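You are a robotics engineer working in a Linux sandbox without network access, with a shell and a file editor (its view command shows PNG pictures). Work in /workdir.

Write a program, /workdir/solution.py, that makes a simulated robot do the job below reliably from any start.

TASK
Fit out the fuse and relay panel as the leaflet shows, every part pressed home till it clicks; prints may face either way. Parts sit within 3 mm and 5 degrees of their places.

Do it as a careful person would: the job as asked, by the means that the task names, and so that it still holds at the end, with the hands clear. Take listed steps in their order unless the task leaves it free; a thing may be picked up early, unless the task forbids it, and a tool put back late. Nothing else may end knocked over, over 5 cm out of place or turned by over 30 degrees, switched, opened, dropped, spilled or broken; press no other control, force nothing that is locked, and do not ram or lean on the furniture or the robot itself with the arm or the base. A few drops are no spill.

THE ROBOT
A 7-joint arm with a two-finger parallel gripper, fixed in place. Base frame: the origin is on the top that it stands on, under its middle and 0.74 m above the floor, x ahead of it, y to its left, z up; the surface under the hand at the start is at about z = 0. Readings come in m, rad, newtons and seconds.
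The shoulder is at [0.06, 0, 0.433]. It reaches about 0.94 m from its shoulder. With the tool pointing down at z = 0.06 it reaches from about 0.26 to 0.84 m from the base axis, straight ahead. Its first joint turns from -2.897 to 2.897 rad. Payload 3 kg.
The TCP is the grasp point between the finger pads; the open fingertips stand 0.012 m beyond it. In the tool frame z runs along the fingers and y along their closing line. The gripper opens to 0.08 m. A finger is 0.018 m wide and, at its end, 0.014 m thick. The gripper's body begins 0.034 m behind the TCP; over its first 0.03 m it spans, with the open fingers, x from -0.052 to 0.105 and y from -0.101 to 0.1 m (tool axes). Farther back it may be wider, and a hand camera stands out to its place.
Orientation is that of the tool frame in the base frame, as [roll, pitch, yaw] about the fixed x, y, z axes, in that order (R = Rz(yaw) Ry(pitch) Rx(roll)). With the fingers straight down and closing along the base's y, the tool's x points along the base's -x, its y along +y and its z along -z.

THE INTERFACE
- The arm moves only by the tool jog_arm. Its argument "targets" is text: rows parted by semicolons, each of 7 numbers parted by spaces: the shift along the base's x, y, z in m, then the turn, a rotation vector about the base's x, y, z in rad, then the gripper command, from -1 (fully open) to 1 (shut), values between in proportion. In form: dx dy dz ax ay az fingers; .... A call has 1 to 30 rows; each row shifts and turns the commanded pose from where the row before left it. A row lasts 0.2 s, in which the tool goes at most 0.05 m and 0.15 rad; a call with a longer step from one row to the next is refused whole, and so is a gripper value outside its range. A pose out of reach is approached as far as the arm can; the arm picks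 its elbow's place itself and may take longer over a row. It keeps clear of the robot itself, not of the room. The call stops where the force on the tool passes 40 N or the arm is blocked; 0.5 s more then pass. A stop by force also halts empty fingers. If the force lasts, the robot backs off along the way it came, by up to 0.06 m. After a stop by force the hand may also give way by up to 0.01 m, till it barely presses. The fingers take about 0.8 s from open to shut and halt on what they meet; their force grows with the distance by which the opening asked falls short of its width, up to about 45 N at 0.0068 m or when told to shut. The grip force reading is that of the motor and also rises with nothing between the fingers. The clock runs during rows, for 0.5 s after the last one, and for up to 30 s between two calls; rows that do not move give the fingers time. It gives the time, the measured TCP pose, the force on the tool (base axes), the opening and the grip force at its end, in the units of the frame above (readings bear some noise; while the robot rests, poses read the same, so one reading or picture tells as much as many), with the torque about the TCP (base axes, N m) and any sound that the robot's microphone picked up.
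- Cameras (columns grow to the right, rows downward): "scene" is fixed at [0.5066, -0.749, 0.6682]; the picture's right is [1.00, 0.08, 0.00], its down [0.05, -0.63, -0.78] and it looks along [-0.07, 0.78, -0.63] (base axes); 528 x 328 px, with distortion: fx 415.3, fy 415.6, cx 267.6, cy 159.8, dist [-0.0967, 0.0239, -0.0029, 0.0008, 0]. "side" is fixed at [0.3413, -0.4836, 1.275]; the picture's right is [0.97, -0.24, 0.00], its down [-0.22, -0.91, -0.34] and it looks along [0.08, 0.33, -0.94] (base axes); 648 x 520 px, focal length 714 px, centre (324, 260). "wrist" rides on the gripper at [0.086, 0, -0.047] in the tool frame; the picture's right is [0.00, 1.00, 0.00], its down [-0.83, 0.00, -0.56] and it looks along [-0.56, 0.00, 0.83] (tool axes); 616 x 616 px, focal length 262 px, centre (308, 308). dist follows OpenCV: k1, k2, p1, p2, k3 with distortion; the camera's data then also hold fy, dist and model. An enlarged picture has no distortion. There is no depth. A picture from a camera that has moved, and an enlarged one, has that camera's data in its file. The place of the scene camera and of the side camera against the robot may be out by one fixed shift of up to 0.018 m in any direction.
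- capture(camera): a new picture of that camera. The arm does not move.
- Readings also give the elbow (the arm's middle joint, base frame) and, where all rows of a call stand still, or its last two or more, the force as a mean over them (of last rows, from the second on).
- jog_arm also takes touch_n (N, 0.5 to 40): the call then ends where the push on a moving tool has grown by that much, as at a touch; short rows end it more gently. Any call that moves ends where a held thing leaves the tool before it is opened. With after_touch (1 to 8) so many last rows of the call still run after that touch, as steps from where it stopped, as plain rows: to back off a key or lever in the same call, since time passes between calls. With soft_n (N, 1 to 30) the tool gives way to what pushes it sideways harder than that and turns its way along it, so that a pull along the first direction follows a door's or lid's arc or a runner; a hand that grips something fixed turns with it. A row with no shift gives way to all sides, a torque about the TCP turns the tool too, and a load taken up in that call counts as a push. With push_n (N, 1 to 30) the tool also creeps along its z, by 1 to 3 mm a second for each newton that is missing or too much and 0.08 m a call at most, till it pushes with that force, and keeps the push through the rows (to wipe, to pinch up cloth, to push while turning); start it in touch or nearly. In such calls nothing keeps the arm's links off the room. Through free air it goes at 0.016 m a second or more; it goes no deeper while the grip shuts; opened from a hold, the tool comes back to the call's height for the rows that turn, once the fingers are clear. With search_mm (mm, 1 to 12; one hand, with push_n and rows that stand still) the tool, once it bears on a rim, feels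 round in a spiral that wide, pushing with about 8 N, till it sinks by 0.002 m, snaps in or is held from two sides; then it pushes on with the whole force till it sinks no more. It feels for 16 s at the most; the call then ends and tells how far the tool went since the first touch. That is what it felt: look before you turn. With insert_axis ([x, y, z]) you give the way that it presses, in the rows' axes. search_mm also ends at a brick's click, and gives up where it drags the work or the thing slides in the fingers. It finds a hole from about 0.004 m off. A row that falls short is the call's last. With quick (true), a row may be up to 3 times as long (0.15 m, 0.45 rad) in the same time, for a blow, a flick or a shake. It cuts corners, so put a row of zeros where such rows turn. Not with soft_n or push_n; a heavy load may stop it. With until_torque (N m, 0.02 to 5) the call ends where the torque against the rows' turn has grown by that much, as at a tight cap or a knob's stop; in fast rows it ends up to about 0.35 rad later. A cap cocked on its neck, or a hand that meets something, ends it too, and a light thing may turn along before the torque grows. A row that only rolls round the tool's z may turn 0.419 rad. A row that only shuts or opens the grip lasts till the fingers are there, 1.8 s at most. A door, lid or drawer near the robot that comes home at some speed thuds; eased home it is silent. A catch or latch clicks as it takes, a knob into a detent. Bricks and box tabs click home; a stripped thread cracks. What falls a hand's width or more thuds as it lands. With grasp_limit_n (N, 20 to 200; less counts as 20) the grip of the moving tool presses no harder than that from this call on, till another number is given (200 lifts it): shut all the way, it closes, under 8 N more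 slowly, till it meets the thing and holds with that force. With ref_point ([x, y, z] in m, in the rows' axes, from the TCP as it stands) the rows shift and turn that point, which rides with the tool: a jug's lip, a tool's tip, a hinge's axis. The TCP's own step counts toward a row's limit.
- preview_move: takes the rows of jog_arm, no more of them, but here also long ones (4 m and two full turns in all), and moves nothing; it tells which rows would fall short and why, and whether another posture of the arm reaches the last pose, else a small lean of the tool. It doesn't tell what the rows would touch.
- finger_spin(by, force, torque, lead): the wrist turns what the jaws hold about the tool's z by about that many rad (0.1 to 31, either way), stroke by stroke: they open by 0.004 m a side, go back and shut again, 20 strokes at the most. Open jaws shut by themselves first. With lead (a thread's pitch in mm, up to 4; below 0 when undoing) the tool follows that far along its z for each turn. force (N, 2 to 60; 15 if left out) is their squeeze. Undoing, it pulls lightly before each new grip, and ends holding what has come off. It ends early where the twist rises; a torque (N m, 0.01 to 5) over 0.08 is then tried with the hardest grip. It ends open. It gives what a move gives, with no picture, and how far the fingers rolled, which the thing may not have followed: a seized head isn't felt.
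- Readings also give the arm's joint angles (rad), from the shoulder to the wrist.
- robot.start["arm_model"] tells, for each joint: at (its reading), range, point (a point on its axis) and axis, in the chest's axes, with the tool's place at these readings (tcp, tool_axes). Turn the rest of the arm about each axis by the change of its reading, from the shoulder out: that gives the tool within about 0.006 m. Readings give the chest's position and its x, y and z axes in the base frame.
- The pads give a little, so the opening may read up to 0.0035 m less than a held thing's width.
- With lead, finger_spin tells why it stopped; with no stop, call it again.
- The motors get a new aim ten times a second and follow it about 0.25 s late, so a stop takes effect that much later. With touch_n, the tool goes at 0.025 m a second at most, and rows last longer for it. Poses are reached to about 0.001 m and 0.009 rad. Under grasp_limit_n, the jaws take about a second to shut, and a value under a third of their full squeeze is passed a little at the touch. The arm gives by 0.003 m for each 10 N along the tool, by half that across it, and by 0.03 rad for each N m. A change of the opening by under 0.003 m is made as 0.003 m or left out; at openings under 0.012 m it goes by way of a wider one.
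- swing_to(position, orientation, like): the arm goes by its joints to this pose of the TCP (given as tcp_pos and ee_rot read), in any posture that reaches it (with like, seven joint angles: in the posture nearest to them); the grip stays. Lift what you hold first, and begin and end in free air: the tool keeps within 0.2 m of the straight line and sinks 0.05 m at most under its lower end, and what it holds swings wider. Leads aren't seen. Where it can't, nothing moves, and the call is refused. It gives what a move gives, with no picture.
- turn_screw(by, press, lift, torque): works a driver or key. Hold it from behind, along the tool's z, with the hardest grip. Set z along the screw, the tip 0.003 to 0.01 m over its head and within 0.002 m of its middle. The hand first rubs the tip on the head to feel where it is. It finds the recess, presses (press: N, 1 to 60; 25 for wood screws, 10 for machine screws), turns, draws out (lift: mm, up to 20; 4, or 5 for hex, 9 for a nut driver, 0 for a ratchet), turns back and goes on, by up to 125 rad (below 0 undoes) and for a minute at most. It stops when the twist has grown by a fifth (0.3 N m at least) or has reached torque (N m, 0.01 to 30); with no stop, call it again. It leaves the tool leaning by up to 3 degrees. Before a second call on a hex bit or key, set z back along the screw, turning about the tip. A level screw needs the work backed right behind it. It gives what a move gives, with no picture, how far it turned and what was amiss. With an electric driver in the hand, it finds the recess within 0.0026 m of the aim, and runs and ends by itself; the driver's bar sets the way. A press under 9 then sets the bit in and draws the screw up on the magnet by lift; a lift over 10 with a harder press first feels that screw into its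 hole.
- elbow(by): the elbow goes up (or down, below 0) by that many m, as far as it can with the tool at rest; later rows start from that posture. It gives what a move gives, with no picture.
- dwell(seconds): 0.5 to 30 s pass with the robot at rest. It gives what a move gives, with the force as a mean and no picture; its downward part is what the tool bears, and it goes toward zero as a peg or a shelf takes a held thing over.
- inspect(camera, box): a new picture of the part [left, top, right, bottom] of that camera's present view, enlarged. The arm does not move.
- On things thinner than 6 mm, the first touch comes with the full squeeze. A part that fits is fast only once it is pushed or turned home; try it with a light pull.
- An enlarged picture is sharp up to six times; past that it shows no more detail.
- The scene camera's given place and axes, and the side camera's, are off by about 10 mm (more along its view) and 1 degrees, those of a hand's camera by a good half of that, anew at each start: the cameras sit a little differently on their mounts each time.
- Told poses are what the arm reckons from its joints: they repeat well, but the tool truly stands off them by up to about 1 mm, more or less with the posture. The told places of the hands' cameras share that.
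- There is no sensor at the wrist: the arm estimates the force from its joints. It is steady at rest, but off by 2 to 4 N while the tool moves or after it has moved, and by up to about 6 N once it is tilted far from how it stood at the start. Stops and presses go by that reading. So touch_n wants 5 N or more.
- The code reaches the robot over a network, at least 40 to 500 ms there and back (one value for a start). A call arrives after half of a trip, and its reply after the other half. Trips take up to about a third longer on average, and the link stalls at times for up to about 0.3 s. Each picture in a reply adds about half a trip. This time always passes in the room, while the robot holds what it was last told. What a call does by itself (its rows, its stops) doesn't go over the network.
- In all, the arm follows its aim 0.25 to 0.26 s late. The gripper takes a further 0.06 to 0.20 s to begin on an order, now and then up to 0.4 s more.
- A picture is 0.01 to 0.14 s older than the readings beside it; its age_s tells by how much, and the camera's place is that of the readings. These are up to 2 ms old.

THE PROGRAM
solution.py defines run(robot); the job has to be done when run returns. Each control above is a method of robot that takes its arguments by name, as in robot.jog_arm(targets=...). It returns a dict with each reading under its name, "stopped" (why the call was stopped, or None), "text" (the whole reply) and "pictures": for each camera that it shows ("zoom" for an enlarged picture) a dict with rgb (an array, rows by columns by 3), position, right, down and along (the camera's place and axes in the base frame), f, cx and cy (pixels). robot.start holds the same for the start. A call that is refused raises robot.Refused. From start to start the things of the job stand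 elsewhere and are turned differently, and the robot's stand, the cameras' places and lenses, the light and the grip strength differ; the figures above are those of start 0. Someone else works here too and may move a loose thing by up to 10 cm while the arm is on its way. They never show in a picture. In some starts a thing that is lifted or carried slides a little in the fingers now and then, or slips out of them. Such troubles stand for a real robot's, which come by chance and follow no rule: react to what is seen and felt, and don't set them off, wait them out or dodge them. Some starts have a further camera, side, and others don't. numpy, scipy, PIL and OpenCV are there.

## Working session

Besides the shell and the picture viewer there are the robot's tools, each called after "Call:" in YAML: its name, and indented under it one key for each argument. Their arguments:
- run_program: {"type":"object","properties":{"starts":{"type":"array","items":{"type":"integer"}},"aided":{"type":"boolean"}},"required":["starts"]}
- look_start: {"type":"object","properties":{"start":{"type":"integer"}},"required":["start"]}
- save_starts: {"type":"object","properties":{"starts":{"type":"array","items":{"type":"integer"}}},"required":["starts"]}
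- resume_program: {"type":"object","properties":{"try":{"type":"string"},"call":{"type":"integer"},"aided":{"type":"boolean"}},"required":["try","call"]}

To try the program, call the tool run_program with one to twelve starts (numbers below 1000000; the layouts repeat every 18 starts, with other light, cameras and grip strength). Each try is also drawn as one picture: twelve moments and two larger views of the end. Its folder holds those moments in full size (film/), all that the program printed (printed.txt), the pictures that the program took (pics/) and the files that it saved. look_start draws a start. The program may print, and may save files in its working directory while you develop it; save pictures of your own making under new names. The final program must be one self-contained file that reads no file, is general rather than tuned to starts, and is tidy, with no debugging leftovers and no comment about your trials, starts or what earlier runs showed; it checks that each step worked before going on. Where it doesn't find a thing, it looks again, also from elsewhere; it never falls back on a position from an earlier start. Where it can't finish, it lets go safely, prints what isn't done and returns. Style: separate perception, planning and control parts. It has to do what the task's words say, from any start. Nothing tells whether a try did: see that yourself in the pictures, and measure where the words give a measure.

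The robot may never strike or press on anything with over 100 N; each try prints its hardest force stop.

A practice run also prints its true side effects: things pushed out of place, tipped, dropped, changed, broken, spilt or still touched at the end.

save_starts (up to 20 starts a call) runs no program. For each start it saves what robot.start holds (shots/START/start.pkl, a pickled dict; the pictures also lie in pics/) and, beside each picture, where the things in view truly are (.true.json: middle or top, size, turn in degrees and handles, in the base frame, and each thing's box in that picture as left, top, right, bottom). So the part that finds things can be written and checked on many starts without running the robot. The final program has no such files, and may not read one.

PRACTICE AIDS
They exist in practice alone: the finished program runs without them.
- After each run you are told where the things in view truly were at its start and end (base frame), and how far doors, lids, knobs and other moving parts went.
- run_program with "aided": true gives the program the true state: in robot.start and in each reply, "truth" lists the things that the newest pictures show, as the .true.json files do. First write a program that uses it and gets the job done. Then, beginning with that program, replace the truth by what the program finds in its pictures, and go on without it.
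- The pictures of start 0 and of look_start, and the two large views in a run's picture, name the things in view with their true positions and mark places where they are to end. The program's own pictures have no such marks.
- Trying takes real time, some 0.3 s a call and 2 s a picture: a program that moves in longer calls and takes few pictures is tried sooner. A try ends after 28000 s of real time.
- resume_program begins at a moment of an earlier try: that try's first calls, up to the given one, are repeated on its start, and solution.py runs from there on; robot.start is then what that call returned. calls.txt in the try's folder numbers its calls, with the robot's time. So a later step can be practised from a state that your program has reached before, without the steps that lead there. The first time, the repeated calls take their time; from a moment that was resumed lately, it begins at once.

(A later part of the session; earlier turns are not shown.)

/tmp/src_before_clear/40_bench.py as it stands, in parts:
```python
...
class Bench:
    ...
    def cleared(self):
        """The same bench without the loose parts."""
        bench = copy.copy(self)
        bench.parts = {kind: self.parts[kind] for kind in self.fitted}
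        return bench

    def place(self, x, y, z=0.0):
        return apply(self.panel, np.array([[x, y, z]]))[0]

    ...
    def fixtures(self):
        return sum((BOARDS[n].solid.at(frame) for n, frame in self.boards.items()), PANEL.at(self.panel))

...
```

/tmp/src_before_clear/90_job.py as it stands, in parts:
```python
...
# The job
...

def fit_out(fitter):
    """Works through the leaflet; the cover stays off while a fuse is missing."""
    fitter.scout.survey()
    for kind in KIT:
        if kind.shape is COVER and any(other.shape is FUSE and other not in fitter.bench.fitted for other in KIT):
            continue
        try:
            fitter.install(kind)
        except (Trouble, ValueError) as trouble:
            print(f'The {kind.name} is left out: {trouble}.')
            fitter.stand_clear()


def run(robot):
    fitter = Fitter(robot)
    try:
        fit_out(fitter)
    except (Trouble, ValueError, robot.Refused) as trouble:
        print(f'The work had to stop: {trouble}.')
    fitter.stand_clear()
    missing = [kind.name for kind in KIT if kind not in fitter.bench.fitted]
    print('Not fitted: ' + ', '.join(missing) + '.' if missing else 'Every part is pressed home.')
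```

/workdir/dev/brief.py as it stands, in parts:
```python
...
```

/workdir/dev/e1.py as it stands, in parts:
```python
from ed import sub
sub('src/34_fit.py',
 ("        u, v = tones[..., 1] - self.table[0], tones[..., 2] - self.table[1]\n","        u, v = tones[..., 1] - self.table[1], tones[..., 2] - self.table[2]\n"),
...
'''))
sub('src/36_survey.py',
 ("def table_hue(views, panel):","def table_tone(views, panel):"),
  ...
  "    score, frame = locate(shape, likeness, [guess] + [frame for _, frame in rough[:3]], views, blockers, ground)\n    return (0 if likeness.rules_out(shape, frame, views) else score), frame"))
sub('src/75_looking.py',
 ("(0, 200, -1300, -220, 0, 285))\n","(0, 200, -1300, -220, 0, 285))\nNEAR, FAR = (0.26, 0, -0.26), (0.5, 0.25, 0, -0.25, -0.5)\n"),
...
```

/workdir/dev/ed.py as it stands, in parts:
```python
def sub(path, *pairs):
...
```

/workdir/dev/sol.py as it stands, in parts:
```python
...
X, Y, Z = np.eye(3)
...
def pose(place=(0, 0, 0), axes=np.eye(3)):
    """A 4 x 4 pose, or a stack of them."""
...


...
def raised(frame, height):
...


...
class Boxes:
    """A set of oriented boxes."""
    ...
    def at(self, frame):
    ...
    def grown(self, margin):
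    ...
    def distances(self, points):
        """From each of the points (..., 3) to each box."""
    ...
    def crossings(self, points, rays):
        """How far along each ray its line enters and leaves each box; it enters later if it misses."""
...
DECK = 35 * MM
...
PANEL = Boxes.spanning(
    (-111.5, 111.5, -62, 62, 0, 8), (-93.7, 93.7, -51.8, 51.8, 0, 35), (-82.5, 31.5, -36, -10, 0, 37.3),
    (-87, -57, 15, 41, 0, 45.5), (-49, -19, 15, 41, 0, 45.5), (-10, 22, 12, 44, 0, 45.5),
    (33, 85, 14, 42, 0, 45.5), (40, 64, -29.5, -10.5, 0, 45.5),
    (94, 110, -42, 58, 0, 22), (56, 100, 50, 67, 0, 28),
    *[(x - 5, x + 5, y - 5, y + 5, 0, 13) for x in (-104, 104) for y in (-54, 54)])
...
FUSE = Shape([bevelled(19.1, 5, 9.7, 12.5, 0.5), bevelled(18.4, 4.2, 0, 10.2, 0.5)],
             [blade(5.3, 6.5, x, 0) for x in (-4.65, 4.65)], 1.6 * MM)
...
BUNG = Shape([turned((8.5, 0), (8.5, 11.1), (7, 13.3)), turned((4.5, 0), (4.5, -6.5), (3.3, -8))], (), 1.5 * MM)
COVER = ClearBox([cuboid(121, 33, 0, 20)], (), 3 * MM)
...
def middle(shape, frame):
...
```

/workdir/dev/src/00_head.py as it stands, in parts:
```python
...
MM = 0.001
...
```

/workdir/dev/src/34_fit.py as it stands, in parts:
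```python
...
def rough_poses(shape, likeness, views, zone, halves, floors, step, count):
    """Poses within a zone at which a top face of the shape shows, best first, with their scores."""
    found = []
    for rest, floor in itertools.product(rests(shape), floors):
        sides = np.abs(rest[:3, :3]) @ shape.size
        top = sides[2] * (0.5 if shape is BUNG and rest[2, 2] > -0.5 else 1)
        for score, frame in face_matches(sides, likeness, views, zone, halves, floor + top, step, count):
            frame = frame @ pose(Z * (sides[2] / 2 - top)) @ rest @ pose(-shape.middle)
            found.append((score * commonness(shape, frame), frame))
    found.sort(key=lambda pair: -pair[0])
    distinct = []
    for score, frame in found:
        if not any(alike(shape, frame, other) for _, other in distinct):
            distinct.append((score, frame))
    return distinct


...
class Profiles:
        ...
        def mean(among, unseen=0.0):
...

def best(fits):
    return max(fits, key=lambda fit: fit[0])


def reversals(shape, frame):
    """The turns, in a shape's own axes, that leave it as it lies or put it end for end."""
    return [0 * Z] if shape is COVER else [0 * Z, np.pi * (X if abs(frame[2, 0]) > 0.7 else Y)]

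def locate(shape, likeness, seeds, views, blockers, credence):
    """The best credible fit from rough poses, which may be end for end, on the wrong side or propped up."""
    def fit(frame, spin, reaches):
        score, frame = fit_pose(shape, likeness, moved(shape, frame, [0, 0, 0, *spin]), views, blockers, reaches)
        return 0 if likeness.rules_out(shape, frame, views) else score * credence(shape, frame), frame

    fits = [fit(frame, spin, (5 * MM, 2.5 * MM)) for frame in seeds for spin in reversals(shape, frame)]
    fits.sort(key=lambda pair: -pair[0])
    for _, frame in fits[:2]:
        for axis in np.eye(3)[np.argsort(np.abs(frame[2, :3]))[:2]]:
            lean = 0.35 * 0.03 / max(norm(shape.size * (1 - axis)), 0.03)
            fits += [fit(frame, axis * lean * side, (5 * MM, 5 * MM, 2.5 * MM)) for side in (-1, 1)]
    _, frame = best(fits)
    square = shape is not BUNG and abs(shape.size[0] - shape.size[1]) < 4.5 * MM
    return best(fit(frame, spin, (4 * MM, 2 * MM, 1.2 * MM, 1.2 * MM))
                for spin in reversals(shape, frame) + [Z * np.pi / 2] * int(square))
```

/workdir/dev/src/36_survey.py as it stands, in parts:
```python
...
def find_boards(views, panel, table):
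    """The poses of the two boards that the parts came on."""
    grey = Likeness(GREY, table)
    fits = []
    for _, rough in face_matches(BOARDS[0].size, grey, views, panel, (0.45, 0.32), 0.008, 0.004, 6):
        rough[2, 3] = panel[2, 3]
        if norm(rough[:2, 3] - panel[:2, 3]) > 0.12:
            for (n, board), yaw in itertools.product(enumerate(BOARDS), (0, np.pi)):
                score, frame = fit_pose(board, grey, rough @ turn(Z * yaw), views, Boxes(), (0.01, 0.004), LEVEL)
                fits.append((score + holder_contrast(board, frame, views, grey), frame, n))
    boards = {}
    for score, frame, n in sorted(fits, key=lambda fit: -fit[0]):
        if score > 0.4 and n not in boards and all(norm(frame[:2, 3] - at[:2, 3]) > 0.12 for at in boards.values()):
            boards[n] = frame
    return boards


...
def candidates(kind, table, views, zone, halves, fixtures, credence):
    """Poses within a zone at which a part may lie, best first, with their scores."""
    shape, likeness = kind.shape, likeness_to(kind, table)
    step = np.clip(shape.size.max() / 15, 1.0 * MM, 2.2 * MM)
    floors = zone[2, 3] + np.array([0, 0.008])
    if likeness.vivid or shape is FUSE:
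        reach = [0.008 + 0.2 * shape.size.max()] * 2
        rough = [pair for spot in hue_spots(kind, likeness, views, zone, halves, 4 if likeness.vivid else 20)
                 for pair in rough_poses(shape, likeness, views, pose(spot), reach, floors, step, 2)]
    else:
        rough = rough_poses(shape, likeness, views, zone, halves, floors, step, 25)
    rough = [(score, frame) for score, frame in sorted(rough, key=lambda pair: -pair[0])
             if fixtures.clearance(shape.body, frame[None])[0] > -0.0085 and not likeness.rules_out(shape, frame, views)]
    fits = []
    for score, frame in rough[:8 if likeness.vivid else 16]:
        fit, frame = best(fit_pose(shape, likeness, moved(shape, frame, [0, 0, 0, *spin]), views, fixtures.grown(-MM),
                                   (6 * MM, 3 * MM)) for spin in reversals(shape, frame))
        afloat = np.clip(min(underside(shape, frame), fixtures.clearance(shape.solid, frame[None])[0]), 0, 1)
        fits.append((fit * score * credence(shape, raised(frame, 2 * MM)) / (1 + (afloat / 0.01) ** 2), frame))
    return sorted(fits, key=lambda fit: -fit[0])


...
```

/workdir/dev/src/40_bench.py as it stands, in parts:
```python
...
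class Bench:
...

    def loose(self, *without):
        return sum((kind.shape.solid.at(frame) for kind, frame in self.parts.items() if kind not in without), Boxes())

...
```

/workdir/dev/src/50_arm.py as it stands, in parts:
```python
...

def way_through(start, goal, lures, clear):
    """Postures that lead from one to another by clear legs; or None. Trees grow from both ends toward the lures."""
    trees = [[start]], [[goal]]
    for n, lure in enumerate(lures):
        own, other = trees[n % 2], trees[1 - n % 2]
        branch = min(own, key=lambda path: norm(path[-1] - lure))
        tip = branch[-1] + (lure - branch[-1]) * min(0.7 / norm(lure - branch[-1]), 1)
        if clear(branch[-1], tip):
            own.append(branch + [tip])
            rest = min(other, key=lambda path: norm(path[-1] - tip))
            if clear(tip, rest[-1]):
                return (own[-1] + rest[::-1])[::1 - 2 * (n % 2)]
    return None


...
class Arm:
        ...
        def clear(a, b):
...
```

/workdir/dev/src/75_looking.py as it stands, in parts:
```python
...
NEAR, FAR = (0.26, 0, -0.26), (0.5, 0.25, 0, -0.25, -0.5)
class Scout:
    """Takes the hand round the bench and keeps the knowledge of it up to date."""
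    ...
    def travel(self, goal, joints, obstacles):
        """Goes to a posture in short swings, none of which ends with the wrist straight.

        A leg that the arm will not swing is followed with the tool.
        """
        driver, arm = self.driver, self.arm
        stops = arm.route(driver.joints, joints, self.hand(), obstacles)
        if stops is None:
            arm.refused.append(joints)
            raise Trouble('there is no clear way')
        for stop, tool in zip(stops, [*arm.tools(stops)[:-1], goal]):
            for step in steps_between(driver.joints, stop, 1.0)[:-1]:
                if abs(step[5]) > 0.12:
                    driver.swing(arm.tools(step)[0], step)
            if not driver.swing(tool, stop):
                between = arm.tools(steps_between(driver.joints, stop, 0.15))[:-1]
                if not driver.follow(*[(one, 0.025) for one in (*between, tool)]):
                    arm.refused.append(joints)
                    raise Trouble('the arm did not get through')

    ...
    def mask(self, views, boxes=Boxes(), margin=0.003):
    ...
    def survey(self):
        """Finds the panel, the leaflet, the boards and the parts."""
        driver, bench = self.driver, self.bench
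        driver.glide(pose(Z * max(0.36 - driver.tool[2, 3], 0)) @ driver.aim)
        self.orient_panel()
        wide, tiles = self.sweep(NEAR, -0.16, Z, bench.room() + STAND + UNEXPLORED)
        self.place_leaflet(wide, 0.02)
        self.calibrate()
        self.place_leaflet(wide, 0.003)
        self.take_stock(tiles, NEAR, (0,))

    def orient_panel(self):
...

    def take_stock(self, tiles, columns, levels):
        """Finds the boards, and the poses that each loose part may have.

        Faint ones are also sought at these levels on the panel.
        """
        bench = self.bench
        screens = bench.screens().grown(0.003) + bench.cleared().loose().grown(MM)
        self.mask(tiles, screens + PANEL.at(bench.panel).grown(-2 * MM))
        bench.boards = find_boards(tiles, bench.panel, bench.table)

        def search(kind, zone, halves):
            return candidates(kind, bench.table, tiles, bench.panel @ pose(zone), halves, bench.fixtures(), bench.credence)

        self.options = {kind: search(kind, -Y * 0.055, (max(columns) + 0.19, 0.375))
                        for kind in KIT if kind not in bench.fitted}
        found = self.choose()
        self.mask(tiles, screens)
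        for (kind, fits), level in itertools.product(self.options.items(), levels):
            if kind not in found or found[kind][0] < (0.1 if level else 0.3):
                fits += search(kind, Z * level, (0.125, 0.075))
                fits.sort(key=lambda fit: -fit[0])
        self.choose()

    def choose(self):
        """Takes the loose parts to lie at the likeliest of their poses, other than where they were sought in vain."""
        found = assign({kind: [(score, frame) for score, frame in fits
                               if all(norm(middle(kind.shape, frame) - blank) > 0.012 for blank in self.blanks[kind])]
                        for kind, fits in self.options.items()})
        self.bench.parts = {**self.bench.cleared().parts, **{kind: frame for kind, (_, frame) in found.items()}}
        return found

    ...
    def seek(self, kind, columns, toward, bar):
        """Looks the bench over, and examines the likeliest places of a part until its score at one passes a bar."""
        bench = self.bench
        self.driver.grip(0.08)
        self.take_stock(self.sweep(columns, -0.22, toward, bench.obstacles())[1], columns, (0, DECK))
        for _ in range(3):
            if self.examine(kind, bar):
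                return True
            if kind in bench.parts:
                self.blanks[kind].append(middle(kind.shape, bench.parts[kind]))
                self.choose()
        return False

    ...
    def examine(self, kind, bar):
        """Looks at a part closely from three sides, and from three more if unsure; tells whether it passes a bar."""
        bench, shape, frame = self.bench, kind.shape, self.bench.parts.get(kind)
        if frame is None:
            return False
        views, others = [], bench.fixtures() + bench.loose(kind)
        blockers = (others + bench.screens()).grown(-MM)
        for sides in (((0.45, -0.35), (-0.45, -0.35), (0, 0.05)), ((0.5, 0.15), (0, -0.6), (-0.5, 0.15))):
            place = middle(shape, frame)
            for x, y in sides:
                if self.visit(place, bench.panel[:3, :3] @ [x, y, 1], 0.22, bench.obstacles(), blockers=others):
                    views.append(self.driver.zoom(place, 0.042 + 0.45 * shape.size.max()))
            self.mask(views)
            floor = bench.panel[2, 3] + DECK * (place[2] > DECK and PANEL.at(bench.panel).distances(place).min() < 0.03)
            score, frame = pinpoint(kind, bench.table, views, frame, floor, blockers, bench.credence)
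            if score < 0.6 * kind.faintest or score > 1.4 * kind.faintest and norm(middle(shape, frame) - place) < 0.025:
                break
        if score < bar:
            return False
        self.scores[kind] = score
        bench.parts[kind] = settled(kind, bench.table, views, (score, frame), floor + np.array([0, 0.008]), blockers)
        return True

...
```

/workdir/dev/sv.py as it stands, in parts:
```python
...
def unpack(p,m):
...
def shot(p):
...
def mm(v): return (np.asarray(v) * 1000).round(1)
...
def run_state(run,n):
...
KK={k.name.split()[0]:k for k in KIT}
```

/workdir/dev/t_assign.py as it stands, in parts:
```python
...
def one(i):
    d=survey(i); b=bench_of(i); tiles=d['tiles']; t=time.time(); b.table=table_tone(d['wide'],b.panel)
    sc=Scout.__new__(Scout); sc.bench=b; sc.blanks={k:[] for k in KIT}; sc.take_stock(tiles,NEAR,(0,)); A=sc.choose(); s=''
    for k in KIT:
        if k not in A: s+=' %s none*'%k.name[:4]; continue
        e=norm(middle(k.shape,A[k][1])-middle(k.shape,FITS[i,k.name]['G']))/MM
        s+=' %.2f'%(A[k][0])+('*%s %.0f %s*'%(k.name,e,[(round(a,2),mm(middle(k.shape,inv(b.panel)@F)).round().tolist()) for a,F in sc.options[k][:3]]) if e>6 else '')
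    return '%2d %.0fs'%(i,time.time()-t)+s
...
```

```bash
cd /workdir/dev; export OMP_NUM_THREADS=1; python3 - <<'EOF'
from ed import sub
sub('src/50_arm.py',('        if clear(branch[-1], tip):','        if not straight_wrist(tip) and clear(branch[-1], tip):'),
('def way_through(','''def straight_wrist(joints):
    return abs(joints[5]) < 0.13


def way_through('''))
sub('src/75_looking.py',('if abs(step[5]) > 0.12:','if not straight_wrist(step):'),
('''        self.take_stock(tiles, NEAR, (0,))
''','''        self.take_stock(tiles, NEAR)
'''),
('''    def take_stock(self, tiles, columns, levels):
        """Finds the boards, and the poses that each loose part may have.

        Faint ones are also sought at these levels on the panel.
        """
        bench = self.bench
        screens = bench.screens().grown(0.003) + bench.cleared().loose().grown(MM)
        self.mask(tiles, screens + PANEL.at(bench.panel).grown(-2 * MM))
        bench.boards = find_boards(tiles, bench.panel, bench.table)

        def search(kind, zone, halves):
            return candidates(kind, bench.table, tiles, bench.panel @ pose(zone), halves, bench.fixtures(), bench.credence)

        self.options = {kind: search(kind, -Y * 0.055, (max(columns) + 0.19, 0.375))
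                        for kind in KIT if kind not in bench.fitted}
        found = self.choose()
        self.mask(tiles, screens)
        for (kind, fits), level in itertools.product(self.options.items(), levels):
            if kind not in found or found[kind][0] < (0.1 if level else 0.3):
                fits += search(kind, Z * level, (0.125, 0.075))
                fits.sort(key=lambda fit: -fit[0])
        self.choose()
''','''    def take_stock(self, tiles, columns, lost=None):
        """Finds the boards, and the poses that each loose part may have.

        Faint parts are also sought right by the panel, and a lost one on top of the panel and of other parts.
        """
        bench = self.bench
        screens, fitted = bench.screens().grown(0.003), bench.cleared().loose().grown(MM)
        self.mask(tiles, screens + fitted + PANEL.at(bench.panel).grown(-2 * MM))
        bench.boards = find_boards(tiles, bench.panel, bench.table)

        def search(kind, zone, halves, under=Boxes()):
            self.options[kind] += candidates(kind, bench.table, tiles, zone, halves, bench.fixtures() + under, bench.credence)

        self.options = {kind: [] for kind in KIT if kind not in bench.fitted}
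        for kind in self.options:
            search(kind, bench.panel @ pose(-Y * 0.055), (max(columns) + 0.19, 0.375))
        found = self.choose()
        faint = [kind for kind in self.options if kind not in found or found[kind][0] < 0.3]
        self.mask(tiles, screens + fitted)
        for kind in faint:
            search(kind, bench.panel, (0.125, 0.075))
        if lost in faint:
            search(lost, raised(bench.panel, DECK), (0.125, 0.075))
            self.mask(tiles, screens)
            for perch in bench.perches(lost):
                search(lost, *perch)
        self.choose()
'''),
('''[(score, frame) for score, frame in fits
                               if all(''','''[(score, frame) for score, frame in ranked(fits)
                               if all('''),
('columns, (0, DECK))','columns, kind)'),
('''            floor = bench.panel[2, 3] + DECK * (place[2] > DECK and PANEL.at(bench.panel).distances(place).min() < 0.03)
''','''            floor = bench.floor_under(kind, place)
'''))
sub('src/40_bench.py',('''    def loose(self, *without):''','''    def floor_under(self, kind, place):
        """The height of the top, the panel's deck or the other part on which a part lies with its middle at a place."""
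        on_deck = place[2] > DECK and PANEL.at(self.panel).distances(place).min() < 0.03
        enter, leave = self.loose(kind).crossings(place[None], -Z[None])
        return max([self.panel[2, 3] + DECK * on_deck, *(place[2] - enter[(enter < leave) & (enter > 0)])])

    def perches(self, kind):
        """The tops of the other parts that a part may have fallen on: a level frame, its half sides and the part below."""
        for other, frame in self.parts.items():
            if other is not kind and other.shape not in (FUSE, BUNG):
                corners = other.shape.body.at(frame).corners()[0]
                yield pose([*corners.mean(axis=0)[:2], corners[:, 2].max()]), np.ptp(corners, axis=0)[:2] / 2, other.shape.body.at(frame)

    def loose(self, *without):'''))
sub('src/34_fit.py',('''def best(fits):
    return max(fits, key=lambda fit: fit[0])
''','''def best(fits):
    return max(fits, key=lambda fit: fit[0])


def ranked(fits):
    return sorted(fits, key=lambda fit: -fit[0])
'''),
('''    found.sort(key=lambda pair: -pair[0])
    distinct = []
    for score, frame in found:''','''    distinct = []
    for score, frame in ranked(found):'''),
('''    fits.sort(key=lambda pair: -pair[0])
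    for _, frame in fits[:2]:''','''    for _, frame in ranked(fits)[:2]:'''))
sub('src/36_survey.py',('in sorted(fits, key=lambda fit: -fit[0]):','in ranked(fits):'),
('in sorted(rough, key=lambda pair: -pair[0])','in ranked(rough)'),
('    return sorted(fits, key=lambda fit: -fit[0])','    return fits'),
('    if likeness.vivid or shape is FUSE:\n','    if (likeness.vivid or shape is FUSE) and min(halves) > 0.04:\n'),
('floors, step, 25)','floors, step, 25 if min(halves) > 0.04 else 3)'))
EOF
sed -i 's/sc.take_stock(tiles,NEAR,(0,))/sc.take_stock(tiles,NEAR)/' t_assign.py
cat > t_stock.py <<'EOF'
from sv import *
run,n,name=sys.argv[1],int(sys.argv[2]),sys.argv[3]
d=shot(f'/workdir/runs/{run}/shot_{n:03d}_stock.pkl'); b,m,arm,q=run_state(run,n); tiles=[unpack(p,m) for p in d['views']]
sc=Scout.__new__(Scout); sc.bench=b; sc.blanks={k:[] for k in KIT}; k=KK[name]; t=time.time()
sc.take_stock(tiles,NEAR,k); print('%.0fs'%(time.time()-t))
for s,F in ranked(sc.options[k])[:6]: print('%.3f'%s,mm(middle(k.shape,inv(b.panel)@F)),F[2,:3].round(2))
print('chosen',k in b.parts and mm(middle(k.shape,inv(b.panel)@b.parts[k])))
EOF
python3 build.py; for n in 321 384 620 783; do python3 t_stock.py 031_start89 $n 15; done
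```

```text
26s
0.528 [ 208.4 -180.8   26.5] [-0.03  1.    0.03]
0.247 [ 223.3 -185.1   22.3] [0.02 1.   0.04]
0.237 [ 237.6 -158.    11.6] [-0.03  0.26  0.97]
0.231 [   7.6 -256.2   21.1] [ 0.01  0.09 -1.  ]
0.217 [ 239.8 -170.6   30.6] [-0.06  0.02  1.  ]
0.214 [ 210.9 -176.2   28.1] [-0.01 -0.01  1.  ]
chosen [ 208.4 -180.8   26.5]
26s
0.401 [ 208.3 -180.7   25.4] [ 0.    1.   -0.04]
0.186 [ 197.7 -165.4   21.8] [-0.06  0.99 -0.13]
0.180 [ 208.7 -182.2   30.2] [ 0.02 -0.55  0.84]
0.174 [ 199.  -169.6    8.7] [-0.09 -0.29  0.95]
0.160 [ 223.2 -185.1   23.3] [0.03 1.   0.08]
0.130 [ 195.7 -161.9   17. ] [-0.18  0.01  0.98]
chosen [ 208.3 -180.7   25.4]
24s
0.319 [ 155.6 -175.8   25.3] [-0.04  1.   -0.01]
0.213 [ 157.1 -178.2   34.5] [0.02 0.54 0.84]
0.179 [ 147.7 -163.2   -0.7] [0.11 0.98 0.15]
0.177 [ 132.2 -172.6   16.2] [-0.07 -0.18  0.98]
0.155 [ 157.7 -151.    30.8] [ 0.06  0.99 -0.12]
0.138 [ 162.  -153.7   31.3] [ 0.18  0.91 -0.37]
chosen [ 155.6 -175.8   25.3]
25s
0.491 [ 154.7 -216.6   24.8] [0.01 1.   0.03]
0.240 [   8.  -256.2   20.8] [ 0.04  0.1  -0.99]
0.179 [ 152.4 -211.4   28.2] [ 0.22 -0.05 -0.97]
0.164 [ 142.2 -184.3   36.4] [ 0.   -0.29  0.96]
0.154 [ 161.1 -179.9   17.2] [-0.03 -0.32  0.95]
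0.153 [ 158.4 -183.9    5.3] [0.01 0.99 0.11]
chosen [ 154.7 -216.6   24.8]
```

```bash
cd /workdir/dev; python3 brief.py '031_start85' '.' 830 910 | cut -c1-210; python3 brief.py '031_start71' '.' 540 640 | cut -c1-250;  python3 brief.py '031_start68' '.' 310 330 | cut -c1-250; python3 brief.py '031_start*' 'held True' | cut -c1-200
```

```text
== 031_start85
#831 sight 0.64 [0.1 0.5 0 ] 0.3
#832 down 0.0 [-0.4 0.4 -0.4 -0.1 0 0.3]
#834 took 16.2 of 17.0
#839 set down [150 -120 8.5]
#848 examine test port bung True 0.58 [151.2 -120.8 8.5] [0 1 -0] err [0.3 -0.4 0.4] tilt 90/90
#848 take test port bung FIT cost 2.1 lean 52->38 closing [1 0 -0] [0 6.8 11.8]
#853 sight 0.59 [0.2 0.1 0 ] 0.3
#854 down 0.5 [-1.2 -0.5 0.3 -0.3 -0.2 0.1]
#856 took 14.5 of 17.0
#860 panel [0.1 -0.3 -0.1 0 0 0 ]
#862 held False [0.2 -3.3 -1.4] [-1.6 0.1 -0.1] err [0.3 -0.1 1.7] tilt 0/0
#863 enter [0 -0.9 0.9] F15
#874 press TROUBLE the test port bung did not go home
#874 press 2.1 F17 1.8 F19 1.2 F25 1.3 F25 1.3 F26
#882 examine test port bung True 0.46 [77.1 -32 43.5] [0 1 -0] err [0 -0.7 1.4] tilt 90/90
#882 take test port bung FIT cost 3.5 lean 52->38 closing [1 0 -0] [0 6.8 17.8]
#887 sight 0.62 [0.1 -0.3 0 ] -0.0
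#888 down -0.4 [-0.8 -0.1 0.9 0 0.1 -0.1]
#890 took 15.4 of 17.0
#894 panel [0.2 -0.5 0 0 0 0 ]
#896 held False [0.2 -1.9 -0.7] [1.6 0 -0.1] err [0.7 -0.9 0.6] tilt 0/0
#897 enter [-0.3 -1 0 ] F13
#904 DONE test port bung
#904 press -0.7 F12c
end 905 472208
== 031_start71
#540 stock 2 missing [] off []
#546 examine starter relay True 0.46 [238.1 -310.6 14 ] [0 0 -1] err [-0.2 -0.4 -0.7] tilt 180/180
#546 take starter relay move cost 2.2 lean 0->41 closing [1 0 0] [0 0 13]
#550 sight 0.58 [0.2 0.1 0 ] 0.0
#551 down 0.0 [-0.1 0.3 -0.8 -0.2 0 0 ]
#553 took 23.4 of 24.0
#559 set down [300 -240 10]
#567 examine starter relay True 0.54 [309.1 -230.4 10 ] [0 1 0] err [-1.1 0.1 -0.2] tilt 90/90
#567 take starter relay FIT cost 1.0 lean 50->40 closing [1 0 0] [0 5.4 21.5]
#573 sight 0.65 [0 0.1 0 ] 0.1
#574 down 0.4 [-0.8 -0.1 0.8 0 -0.1 0.1]
#576 took 23.4 of 24.0
#581 panel [0 0 0 0 0 -0]
#583 held False [-0.1 0.3 -0.7] [3.2 0.1 0.1] err [-0.7 11.2 2.1] tilt 0/3
#585 jog_arm ['the tool went since the first touch: [-0.0007, -0.0015, -0.0004]']
#587 jog_arm ['the tool went since the first touch: [0.0083, -0.0007, 0.0003]']
#589 jog_arm ['the tool went since the first touch: [-0.0005, -0.0007, -0.0003]']
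#590 enter ![-0.8 -0.3 6.5] F1 S[0.5 -1.1 6 ] F9 ![0.1 -1.3 5.9] F4 S[1.1 6.9 6.7] F8 ![1.6 6.9 6.1] F3 S[2.6 6.3 5.9] F8 ![2.4 5.6 5.8] F-1
#591 start TROUBLE the starter relay would not go in
#601 set down
#609 examine starter relay True 0.49 [309.1 -228.4 10 ] [0 1 -0] err [-1.1 0.2 -0.2] tilt 90/90
#609 take starter relay FIT cost 2.1 lean 44->46 closing [1 0 -0] [0 5.7 21 ]
#614 sight 0.68 [0.1 -0.3 0 ] 0.1
#615 down 0.5 [-1 -0.2 0.6 -0.2 -0.1 0.1]
#617 took 23.4 of 24.0
#623 panel [0 0 0 0 0 -0]
#626 jog_arm ['the tool went since the first touch: [-0.0001, 0.0006, -0.0051]', 'stopped in row 1: it sank and bears again, or is held from two sides; the commanded pose
#627 enter ![-0.3 0.1 4.4] F1 S[-0.8 0 -0.8] F1 [-0.9 0.1 -0.9] F12
#635 DONE starter relay
#635 press -0.4 F20c
end 922 479080
== 031_start68
#310 DONE 15 A fuse
#310 press -0.4 F15c
#318 examine 7.5 A fuse True 0.83 [31 -114 2.3] [0 1 0.04] err [-1 0.9 0.6] tilt 88/87
#318 take 7.5 A fuse move cost 1.9 lean 0->0 closing [1 0 0] [0 10.4 6.9]
#322 sight 0.67 [-0.1 0.3 0 ] -0.1
#323 down -0.7 [-0.2 -0.3 0.8 -0.1 0.1 0 ]
#324 jog_arm ['stopped in row 1: the force on the tool passed its limit at 40 N (the readings are from after the stop); the c']
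#326 take TROUBLE the fingers did not close on the 7.5 A fuse
end 755 486444
== 031_start68
#158 held True [0 0.8 -3.3] [0.2 -0.1 0 ] err [-0.5 -0.6 4.5] tilt 0/0
== 031_start70
== 031_start71
#679 held True [0.1 0.5 -3.9] [4.3 0.1 -0.1] err [-1.2 -0.4 4.3] tilt 0/3
#743 held True [0.5 0 -2.6] [-0.3 9.5 0.1] err [-0.3 0 0.3] tilt 0/0
== 031_start85
== 031_start87
== 031_start89
#267 held True [0 0.6 -2.3] [2.2 0 -0.1] err [-0.5 0.7 2.4] tilt 0/2
```

```bash
cd /workdir/dev; python3 - <<'EOF'
from ed import sub
sub('src/90_job.py',('''    """Works through the leaflet; the cover stays off while a fuse is missing."""
    fitter.scout.survey()
    for kind in KIT:
        if kind.shape is COVER and any(other.shape is FUSE and other not in fitter.bench.fitted for other in KIT):
            continue
''','''    """Works through the leaflet, and once more for what had to be left out; the cover stays off while a fuse is missing."""
    fitter.scout.survey()
    for kind in KIT + KIT:
        missing = fitter.bench.missing()
        if kind not in missing or kind.shape is COVER and missing[0].shape is FUSE:
            continue
'''),
("is left out: {trouble}","is left out for now: {trouble}"),
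("[kind.name for kind in KIT if kind not in fitter.bench.fitted]","[kind.name for kind in fitter.bench.missing()]"))
sub('src/40_bench.py',('''    def place(self, x, y, z=0.0):''','''    def missing(self):
        return [kind for kind in KIT if kind not in self.fitted]

    def place(self, x, y, z=0.0):'''))
sub('src/75_looking.py',("{kind: [] for kind in KIT if kind not in bench.fitted}","{kind: [] for kind in bench.missing()}"))
EOF
python3 build.py tail.py
```

```text
(no output)
```

Call:
run_program:
  starts: [89,70,72,73,74,75]
  aided: true

```text
start 89: the program ran to its end; ended at 1584 s after 1020 calls; force stops 3, the hardest at 40 N; side effects: none; picture: runs/032_start89/film.png
truly, at the start (base frame, m): five amp fuse middle [0.083, 0.374, 0.002], turned -76.0 degrees; ten amp fuse middle [0.296, 0.171, 0.002], turned -166.0 degrees; twenty amp fuse middle [0.407, 0.401, 0.002], turned 114.0 degrees; fifteen amp fuse middle [0.249, 0.193, 0.002], turned -149.0 degrees; seven and a half amp fuse middle [0.298, 0.198, 0.002], turned 81.0 degrees; thirty amp fuse middle [-0.019, 0.257, 0.002], turned -8.0 degrees; starter relay middle [0.441, 0.203, 0.012], turned -32.0 degrees; lamp relay middle [0.728, 0.264, 0.01], turned -38.0 degrees; flasher unit middle [0.374, 0.175, 0.013], turned -59.0 degrees; ignition unit middle [0.57, 0.117, 0.011], turned -36.0 degrees; diode block middle [0.365, 0.012, 0.007], turned -83.0 degrees; test port bung middle [0.658, 0.142, 0.009], turned -31.0 degrees; fuse cover middle [0.206, 0.375, 0.014], turned 74.0 degrees; relay parts board middle [0.59, 0.25, 0.01], turned 0.0 degrees
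truly, at the end (base frame, m): five amp fuse middle [0.277, 0.258, 0.039], turned 180.0 degrees; ten amp fuse middle [0.296, 0.258, 0.04], turned -180.0 degrees; twenty amp fuse middle [0.315, 0.257, 0.04], turned 180.0 degrees; fifteen amp fuse middle [0.334, 0.258, 0.039], turned 0.0 degrees; seven and a half amp fuse middle [0.353, 0.258, 0.039], turned -180.0 degrees; thirty amp fuse middle [0.372, 0.258, 0.039], turned 0.0 degrees; starter relay middle [0.278, 0.308, 0.044], turned 0.0 degrees; lamp relay middle [0.316, 0.308, 0.044], turned 0.0 degrees; flasher unit middle [0.356, 0.308, 0.047], turned 0.0 degrees; ignition unit middle [0.409, 0.308, 0.051], turned -180.0 degrees; diode block middle [0.402, 0.26, 0.043], turned 0.0 degrees; test port bung middle [0.429, 0.26, 0.036], turned -30.0 degrees; fuse cover middle [0.325, 0.257, 0.044], turned 0.0 degrees; relay parts board middle [0.59, 0.25, 0.01], turned 0.0 degrees; leaflet middle [0.368, 0.56, 0.133], turned -1.0 degrees; fuse parts board middle [0.11, 0.25, 0.009], turned 0.0 degrees
Every part is pressed home.

start 70: the program ran to its end; ended at 1439 s after 770 calls; force stops 3, the hardest at 40 N; side effects: none; picture: runs/032_start70/film.png
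truly, at the start (base frame, m): five amp fuse middle [0.437, 0.051, 0.002], turned -26.0 degrees; ten amp fuse middle [0.309, 0.111, 0.002], turned -158.0 degrees; twenty amp fuse middle [0.574, 0.033, 0.002], turned -20.0 degrees; fifteen amp fuse middle [0.286, 0.21, 0.01], turned -2.0 degrees; seven and a half amp fuse middle [0.203, 0.155, 0.002], turned 110.0 degrees; thirty amp fuse middle [0.264, 0.295, 0.01], turned -132.0 degrees; starter relay middle [0.781, 0.273, 0.01], turned -107.0 degrees; lamp relay middle [0.872, 0.199, 0.01], turned 87.0 degrees; flasher unit middle [0.864, 0.247, 0.013], turned 6.0 degrees; ignition unit middle [0.647, 0.278, 0.011], turned 139.0 degrees; diode block middle [0.645, -0.007, 0.007], turned -86.0 degrees; test port bung middle [0.493, 0.019, 0.009], turned 14.0 degrees; fuse cover middle [0.218, 0.391, 0.015], turned 69.0 degrees; leaflet middle [0.634, 0.445, 0.133], turned 0.0 degrees; fuse parts board middle [0.252, 0.266, 0.009], turned -6.0 degrees
truly, at the end (base frame, m): five amp fuse middle [0.427, 0.157, 0.04], turned 180.0 degrees; ten amp fuse middle [0.446, 0.157, 0.04], turned 180.0 degrees; twenty amp fuse middle [0.465, 0.157, 0.04], turned 180.0 degrees; fifteen amp fuse middle [0.484, 0.158, 0.039], turned 0.0 degrees; seven and a half amp fuse middle [0.503, 0.157, 0.04], turned 0.0 degrees; thirty amp fuse middle [0.522, 0.158, 0.039], turned 0.0 degrees; starter relay middle [0.429, 0.208, 0.044], turned -180.0 degrees; lamp relay middle [0.467, 0.208, 0.044], turned -180.0 degrees; flasher unit middle [0.506, 0.208, 0.047], turned 0.0 degrees; ignition unit middle [0.559, 0.208, 0.051], turned -179.0 degrees; diode block middle [0.552, 0.16, 0.043], turned 178.0 degrees; test port bung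 middle [0.579, 0.16, 0.036], turned 3.0 degrees; fuse cover middle [0.475, 0.157, 0.044], turned 0.0 degrees; relay parts board middle [0.74, 0.15, 0.01], turned 0.0 degrees; leaflet middle [0.634, 0.445, 0.133], turned 0.0 degrees; fuse parts board middle [0.254, 0.265, 0.009], turned -6.0 degrees
Every part is pressed home.

start 72: the program ran to its end; ended at 1982 s after 970 calls; force stops 7, the hardest at 43 N; side effects: none; picture: runs/032_start72/film.png
truly, at the start (base frame, m): five amp fuse middle [0.329, 0.08, 0.01], turned -148.0 degrees; ten amp fuse middle [0.342, -0.192, 0.002], turned -68.0 degrees; twenty amp fuse middle [0.421, -0.141, 0.002], turned -166.0 degrees; fifteen amp fuse middle [0.556, -0.157, 0.01], turned 66.0 degrees; seven and a half amp fuse middle [0.325, -0.041, 0.002], turned 162.0 degrees; thirty amp fuse middle [0.346, 0.025, 0.01], turned 56.0 degrees; starter relay middle [0.469, -0.155, 0.01], turned 57.0 degrees; lamp relay middle [0.694, -0.126, 0.01], turned -146.0 degrees; flasher unit middle [0.574, 0.013, 0.013], turned 63.0 degrees; ignition unit middle [0.719, -0.157, 0.015], turned 36.0 degrees; diode block middle [0.779, -0.089, 0.007], turned -49.0 degrees; test port bung middle [0.554, -0.268, 0.009], turned 1.0 degrees; fuse cover middle [0.406, 0.129, 0.018], turned 121.0 degrees; leaflet middle [0.654, 0.191, 0.133], turned -52.0 degrees; fuse parts board middle [0.354, 0.116, 0.009], turned -56.0 degrees; freeze spray can middle [0.396, 0.537, 0.103], turned -37.0 degrees
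truly, at the end (base frame, m): five amp fuse middle [0.448, -0.014, 0.04], turned 135.0 degrees; ten amp fuse middle [0.462, -0.028, 0.04], turned 135.0 degrees; twenty amp fuse middle [0.475, -0.041, 0.04], turned 135.0 degrees; fifteen amp fuse middle [0.489, -0.054, 0.04], turned -45.0 degrees; seven and a half amp fuse middle [0.502, -0.068, 0.04], turned -45.0 degrees; thirty amp fuse middle [0.516, -0.081, 0.04], turned -45.0 degrees; starter relay middle [0.485, 0.021, 0.044], turned -45.0 degrees; lamp relay middle [0.512, -0.006, 0.044], turned 135.0 degrees; flasher unit middle [0.54, -0.034, 0.047], turned -45.0 degrees; ignition unit middle [0.578, -0.071, 0.051], turned 135.0 degrees; diode block middle [0.539, -0.1, 0.043], turned 133.0 degrees; test port bung middle [0.558, -0.12, 0.037], turned -62.0 degrees; fuse cover middle [0.482, -0.048, 0.044], turned 135.0 degrees; relay parts board middle [0.671, -0.238, 0.01], turned -42.0 degrees; leaflet middle [0.654, 0.191, 0.133], turned -52.0 degrees; fuse parts board middle [0.354, 0.116, 0.009], turned -56.0 degrees
Every part is pressed home.

start 73: the program ran to its end; ended at 1163 s after 718 calls; force stops 0; side effects: none; picture: runs/032_start73/film.png
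truly, at the start (base frame, m): five amp fuse middle [0.084, 0.334, 0.01], turned 122.0 degrees; ten amp fuse middle [0.174, 0.435, 0.002], turned 30.0 degrees; twenty amp fuse middle [0.128, 0.295, 0.01], turned -25.0 degrees; fifteen amp fuse middle [0.091, 0.453, 0.002], turned 32.0 degrees; seven and a half amp fuse middle [0.242, 0.116, 0.002], turned -99.0 degrees; thirty amp fuse middle [0.406, 0.179, 0.002], turned 153.0 degrees; starter relay middle [0.59, 0.304, 0.012], turned 34.0 degrees; lamp relay middle [0.278, 0.399, 0.01], turned 128.0 degrees; flasher unit middle [0.606, 0.405, 0.013], turned 173.0 degrees; ignition unit middle [0.525, 0.416, 0.011], turned 162.0 degrees; diode block middle [0.53, 0.344, 0.007], turned -17.0 degrees; test port bung middle [0.657, 0.328, 0.009], turned 48.0 degrees; fuse cover middle [0.391, 0.448, 0.01], turned -133.0 degrees; fuse parts board middle [0.16, 0.3, 0.009], turned 0.0 degrees; freeze spray can middle [-0.1, 0.66, 0.103], turned 8.0 degrees; leaflet middle [0.403, 0.617, 0.133], turned 0.0 degrees
truly, at the end (base frame, m): five amp fuse middle [0.327, 0.308, 0.039], turned -180.0 degrees; ten amp fuse middle [0.346, 0.308, 0.04], turned 180.0 degrees; twenty amp fuse middle [0.365, 0.307, 0.04], turned -180.0 degrees; fifteen amp fuse middle [0.384, 0.308, 0.039], turned 0.0 degrees; seven and a half amp fuse middle [0.403, 0.308, 0.039], turned 0.0 degrees; thirty amp fuse middle [0.422, 0.308, 0.039], turned 0.0 degrees; starter relay middle [0.327, 0.358, 0.044], turned 0.0 degrees; lamp relay middle [0.366, 0.358, 0.044], turned 1.0 degrees; flasher unit middle [0.406, 0.358, 0.047], turned 0.0 degrees; ignition unit middle [0.459, 0.358, 0.051], turned -180.0 degrees; diode block middle [0.452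, 0.31, 0.043], turned 179.0 degrees; test port bung middle [0.479, 0.31, 0.036], turned -153.0 degrees; fuse cover middle [0.374, 0.307, 0.044], turned -180.0 degrees; relay parts board middle [0.601, 0.21, 0.01], turned 22.0 degrees; leaflet middle [0.403, 0.617, 0.133], turned 0.0 degrees; fuse parts board middle [0.16, 0.3, 0.009], turned 0.0 degrees
Every part is pressed home.

start 74: the program ran to its end; ended at 1236 s after 751 calls; force stops 2, the hardest at 40 N; side effects: none; picture: runs/032_start74/film.png
truly, at the start (base frame, m): five amp fuse middle [0.499, 0.366, 0.002], turned 66.0 degrees; ten amp fuse middle [0.67, 0.092, 0.002], turned 100.0 degrees; twenty amp fuse middle [0.532, 0.237, 0.002], turned -135.0 degrees; fifteen amp fuse middle [0.756, 0.279, 0.01], turned 37.0 degrees; seven and a half amp fuse middle [0.525, 0.333, 0.002], turned -152.0 degrees; thirty amp fuse middle [0.388, 0.184, 0.002], turned -8.0 degrees; starter relay middle [0.405, -0.11, 0.01], turned -146.0 degrees; lamp relay middle [0.342, 0.146, 0.01], turned 58.0 degrees; flasher unit middle [0.36, 0.048, 0.021], turned -36.0 degrees; ignition unit middle [0.55, 0.273, 0.016], turned 172.0 degrees; diode block middle [0.633, 0.023, 0.007], turned 175.0 degrees; test port bung middle [0.277, -0.091, 0.009], turned 41.0 degrees; fuse cover middle [0.463, 0.185, 0.015], turned 35.0 degrees; leaflet middle [0.707, -0.098, 0.133], turned -135.0 degrees; relay parts board middle [0.36, 0.007, 0.01], turned -134.0 degrees
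truly, at the end (base frame, m): five amp fuse middle [0.587, 0.224, 0.04], turned 45.0 degrees; ten amp fuse middle [0.573, 0.21, 0.04], turned 45.0 degrees; twenty amp fuse middle [0.56, 0.196, 0.04], turned 45.0 degrees; fifteen amp fuse middle [0.547, 0.183, 0.04], turned -135.0 degrees; seven and a half amp fuse middle [0.533, 0.17, 0.04], turned -135.0 degrees; thirty amp fuse middle [0.52, 0.156, 0.04], turned -135.0 degrees; starter relay middle [0.622, 0.187, 0.044], turned -134.0 degrees; lamp relay middle [0.596, 0.16, 0.044], turned -135.0 degrees; flasher unit middle [0.567, 0.132, 0.047], turned 46.0 degrees; ignition unit middle [0.53, 0.094, 0.051], turned -135.0 degrees; diode block middle [0.501, 0.133, 0.043], turned -135.0 degrees; test port bung middle [0.482, 0.114, 0.037], turned -147.0 degrees; fuse cover middle [0.553, 0.19, 0.044], turned 45.0 degrees; relay parts board middle [0.36, 0.007, 0.01], turned -134.0 degrees; leaflet middle [0.707, -0.098, 0.133], turned -135.0 degrees; fuse parts board middle [0.741, 0.327, 0.009], turned -148.0 degrees
Every part is pressed home.

start 75: the program ran to its end; ended at 1488 s after 927 calls; force stops 0; side effects: none; picture: runs/032_start75/film.png
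truly, at the start (base frame, m): five amp fuse middle [0.253, 0.255, 0.01], turned 36.0 degrees; ten amp fuse middle [0.341, 0.238, 0.01], turned 48.0 degrees; twenty amp fuse middle [0.563, 0.155, 0.002], turned -30.0 degrees; fifteen amp fuse middle [0.32, 0.391, 0.002], turned -138.0 degrees; seven and a half amp fuse middle [0.435, 0.41, 0.002], turned -129.0 degrees; thirty amp fuse middle [0.413, 0.13, 0.002], turned -28.0 degrees; starter relay middle [0.653, 0.35, 0.01], turned -48.0 degrees; lamp relay middle [0.323, 0.192, 0.01], turned -76.0 degrees; flasher unit middle [0.825, 0.224, 0.013], turned -121.0 degrees; ignition unit middle [0.837, 0.167, 0.011], turned -48.0 degrees; diode block middle [0.443, 0.08, 0.007], turned 164.0 degrees; test port bung middle [0.463, 0.372, 0.009], turned -85.0 degrees; fuse cover middle [0.143, 0.453, 0.01], turned -13.0 degrees; leaflet middle [0.451, 0.555, 0.133], turned -3.0 degrees; relay parts board middle [0.69, 0.25, 0.01], turned 0.0 degrees; fuse parts board middle [0.196, 0.209, 0.009], turned -4.0 degrees
truly, at the end (base frame, m): five amp fuse middle [0.377, 0.257, 0.04], turned 180.0 degrees; ten amp fuse middle [0.396, 0.257, 0.04], turned 180.0 degrees; twenty amp fuse middle [0.415, 0.257, 0.04], turned 180.0 degrees; fifteen amp fuse middle [0.434, 0.258, 0.039], turned 0.0 degrees; seven and a half amp fuse middle [0.453, 0.258, 0.039], turned 0.0 degrees; thirty amp fuse middle [0.472, 0.258, 0.04], turned 0.0 degrees; starter relay middle [0.378, 0.308, 0.044], turned 180.0 degrees; lamp relay middle [0.417, 0.308, 0.044], turned 0.0 degrees; flasher unit middle [0.456, 0.308, 0.047], turned 0.0 degrees; ignition unit middle [0.509, 0.308, 0.051], turned -180.0 degrees; diode block middle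 [0.502, 0.26, 0.043], turned -180.0 degrees; test port bung middle [0.529, 0.26, 0.036], turned -108.0 degrees; fuse cover middle [0.425, 0.257, 0.044], turned 0.0 degrees; relay parts board middle [0.69, 0.25, 0.01], turned 0.0 degrees; leaflet middle [0.451, 0.555, 0.133], turned -3.0 degrees; fuse parts board middle [0.196, 0.21, 0.009], turned -4.0 degrees
Every part is pressed home.
```

```bash
cd /workdir/dev; python3 brief.py '032*' 'TROUBLE|DOUBT|thud|examine .* False|stock|passed its limit|held True|slide|CRASH' | cut -c1-135
```

```text
== 032_start70
#61 stock 2 missing [] off []
#108 travel TROUBLE there is no clear way
#108 press TROUBLE there is no clear way
#230 jog_arm ['stopped in row 17: the force on the tool passed its limit at 40 N (the readings are from after the stop); the ']
#340 jog_arm ['stopped in row 17: the force on the tool passed its limit at 40 N (the readings are from after the stop); the ']
#664 jog_arm ['stopped in row 3: the force on the tool passed its limit at 40 N (the readings are from after the stop); the c']
== 032_start72
#57 stock 2 missing [] off []
#224 jog_arm ['stopped in row 13: the force on the tool passed its limit at 40 N (the readings are from after the stop); the ']
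#249 held True [-0.3 0.4 -2.8] [0.3 0 0 ] err [-1.4 0 3.1] tilt 0/1
#250 start TROUBLE the 15 A fuse slid in the fingers
#334 held True [-0.1 0.6 -2.6] [0 0.1 0 ] err [-1.1 0.6 2.5] tilt 0/1
#335 start TROUBLE the 7.5 A fuse slid in the fingers
#528 reach_down TROUBLE the fingers met something beside the lamp relay
#585 jog_arm ['stopped in row 14: the force on the tool passed its limit at 41 N (the readings are from after the stop); the ']
#586 jog_arm ['stopped in row 15: the force on the tool passed its limit at 43 N (the readings are from after the stop); the ']
#587 jog_arm ['stopped in row 16: the force on the tool passed its limit at 41 N (the readings are from after the stop); the ']
#588 press TROUBLE the lamp relay did not go home
#646 jog_arm ['stopped in row 14: the force on the tool passed its limit at 43 N (the readings are from after the stop); the ']
#647 jog_arm ['stopped in row 14: the force on the tool passed its limit at 42 N (the readings are from after the stop); the ']
#648 jog_arm ['stopped in row 14: the force on the tool passed its limit at 41 N (the readings are from after the stop); the ']
#649 press TROUBLE the lamp relay did not go home
#663 reach_down TROUBLE the fingers met something beside the lamp relay
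#677 sight TROUBLE the lamp relay is not where it was
#692 reach_down TROUBLE the fingers met something beside the lamp relay
#693 DOUBT lamp relay
#730 stock 2 missing [] off []
== 032_start73
#60 stock 2 missing [] off []
#586 sight TROUBLE the diode block is not where it was
#597 examine diode block False 0.04 [50.4 -159 6.5] [0 1 0] err [40.1 -64.4 -1 ] tilt 90/90
#634 stock 2 missing [] off []
== 032_start74
#58 stock 2 missing [] off []
#242 jog_arm ['stopped in row 1: the force on the tool passed its limit at 40 N (the readings are from after the stop); the c']
#566 examine ignition unit False 0.02 [-50 -240 11] [0 1 -0] err [9.2 -96.5 -0.1] tilt 90/90
#603 stock 2 missing [] off []
#730 jog_arm ['stopped in row 16: the force on the tool passed its limit at 40 N (the readings are from after the stop); the ']
== 032_start75
#57 stock 2 missing [] off []
#73 swing_to ['heard: thud', 'stopped: the held thing left the tool; the commanded pose is now the measured one']
#73 travel TROUBLE a swing was stopped
#83 examine 20 A fuse False 0.03 [110.1 -123 2.3] [0 1 0.04] err [21 49.7 -0.1] tilt 88/87
#121 stock 2 missing [] off []
#182 slide 10 A fuse lean 15 [0 -10 0]
#207 take TROUBLE the 10 A fuse slipped
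#218 slide 10 A fuse lean 15 [-50 70 0]
#223 slide TROUBLE the fingers did not meet the 10 A fuse
#232 slide 10 A fuse lean 15 [-40 70 0]
#825 press TROUBLE the test port bung did not go home
#833 examine test port bung False 0.05 [79.3 -20 41.8] [0 0 1] err [-59.6 -1.7 30.5] tilt 0/180
#874 stock 2 missing [] off []
== 032_start89
#58 stock 2 missing [] off []
#77 jog_arm ['stopped in row 13: the force on the tool passed its limit at 40 N (the readings are from after the stop); the ']
#93 jog_arm ['stopped in row 17: the force on the tool passed its limit at 40 N (the readings are from after the stop); the ']
#333 slide 30 A fuse lean 42 [0 80 0]
#336 sight TROUBLE the 30 A fuse is not where it was
#344 slide 30 A fuse lean 27 [0 80 0]
#540 travel TROUBLE a swing was stopped
#549 examine flasher unit False 0.04 [26.8 -108.9 13 ] [-1 0 0] err [-151.3 79 -8.9] tilt 90/180
#586 stock 2 missing [] off []
#600 swing_to ['heard: thud', 'stopped: the held thing left the tool; the commanded pose is now the measured one']
#600 travel TROUBLE a swing was stopped
#614 slide flasher unit lean 15 [-60 0 0]
#619 slide TROUBLE the fingers did not meet the flasher unit
#663 examine flasher unit False 0.05 [212.7 -156.8 9.7] [0 1 0.04] err [156.3 -19.1 -3.4] tilt 87/90
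#701 stock 2 missing [] off []
#799 jog_arm ['stopped in row 16: the force on the tool passed its limit at 40 N (the readings are from after the stop); the ']
#802 take TROUBLE the diode block slipped
#813 examine diode block False 0.03 [199.8 -160.3 6.5] [0 1 0] err [-56.2 -77.5 -10.4] tilt 90/90
#850 stock 2 missing [] off []
#890 travel TROUBLE a swing was stopped
#899 examine diode block False 0.03 [151.1 -158.4 9 ] [-1 0 0] err [13.4 -67.7 2.1] tilt 90/90
#936 stock 2 missing [] off []
```

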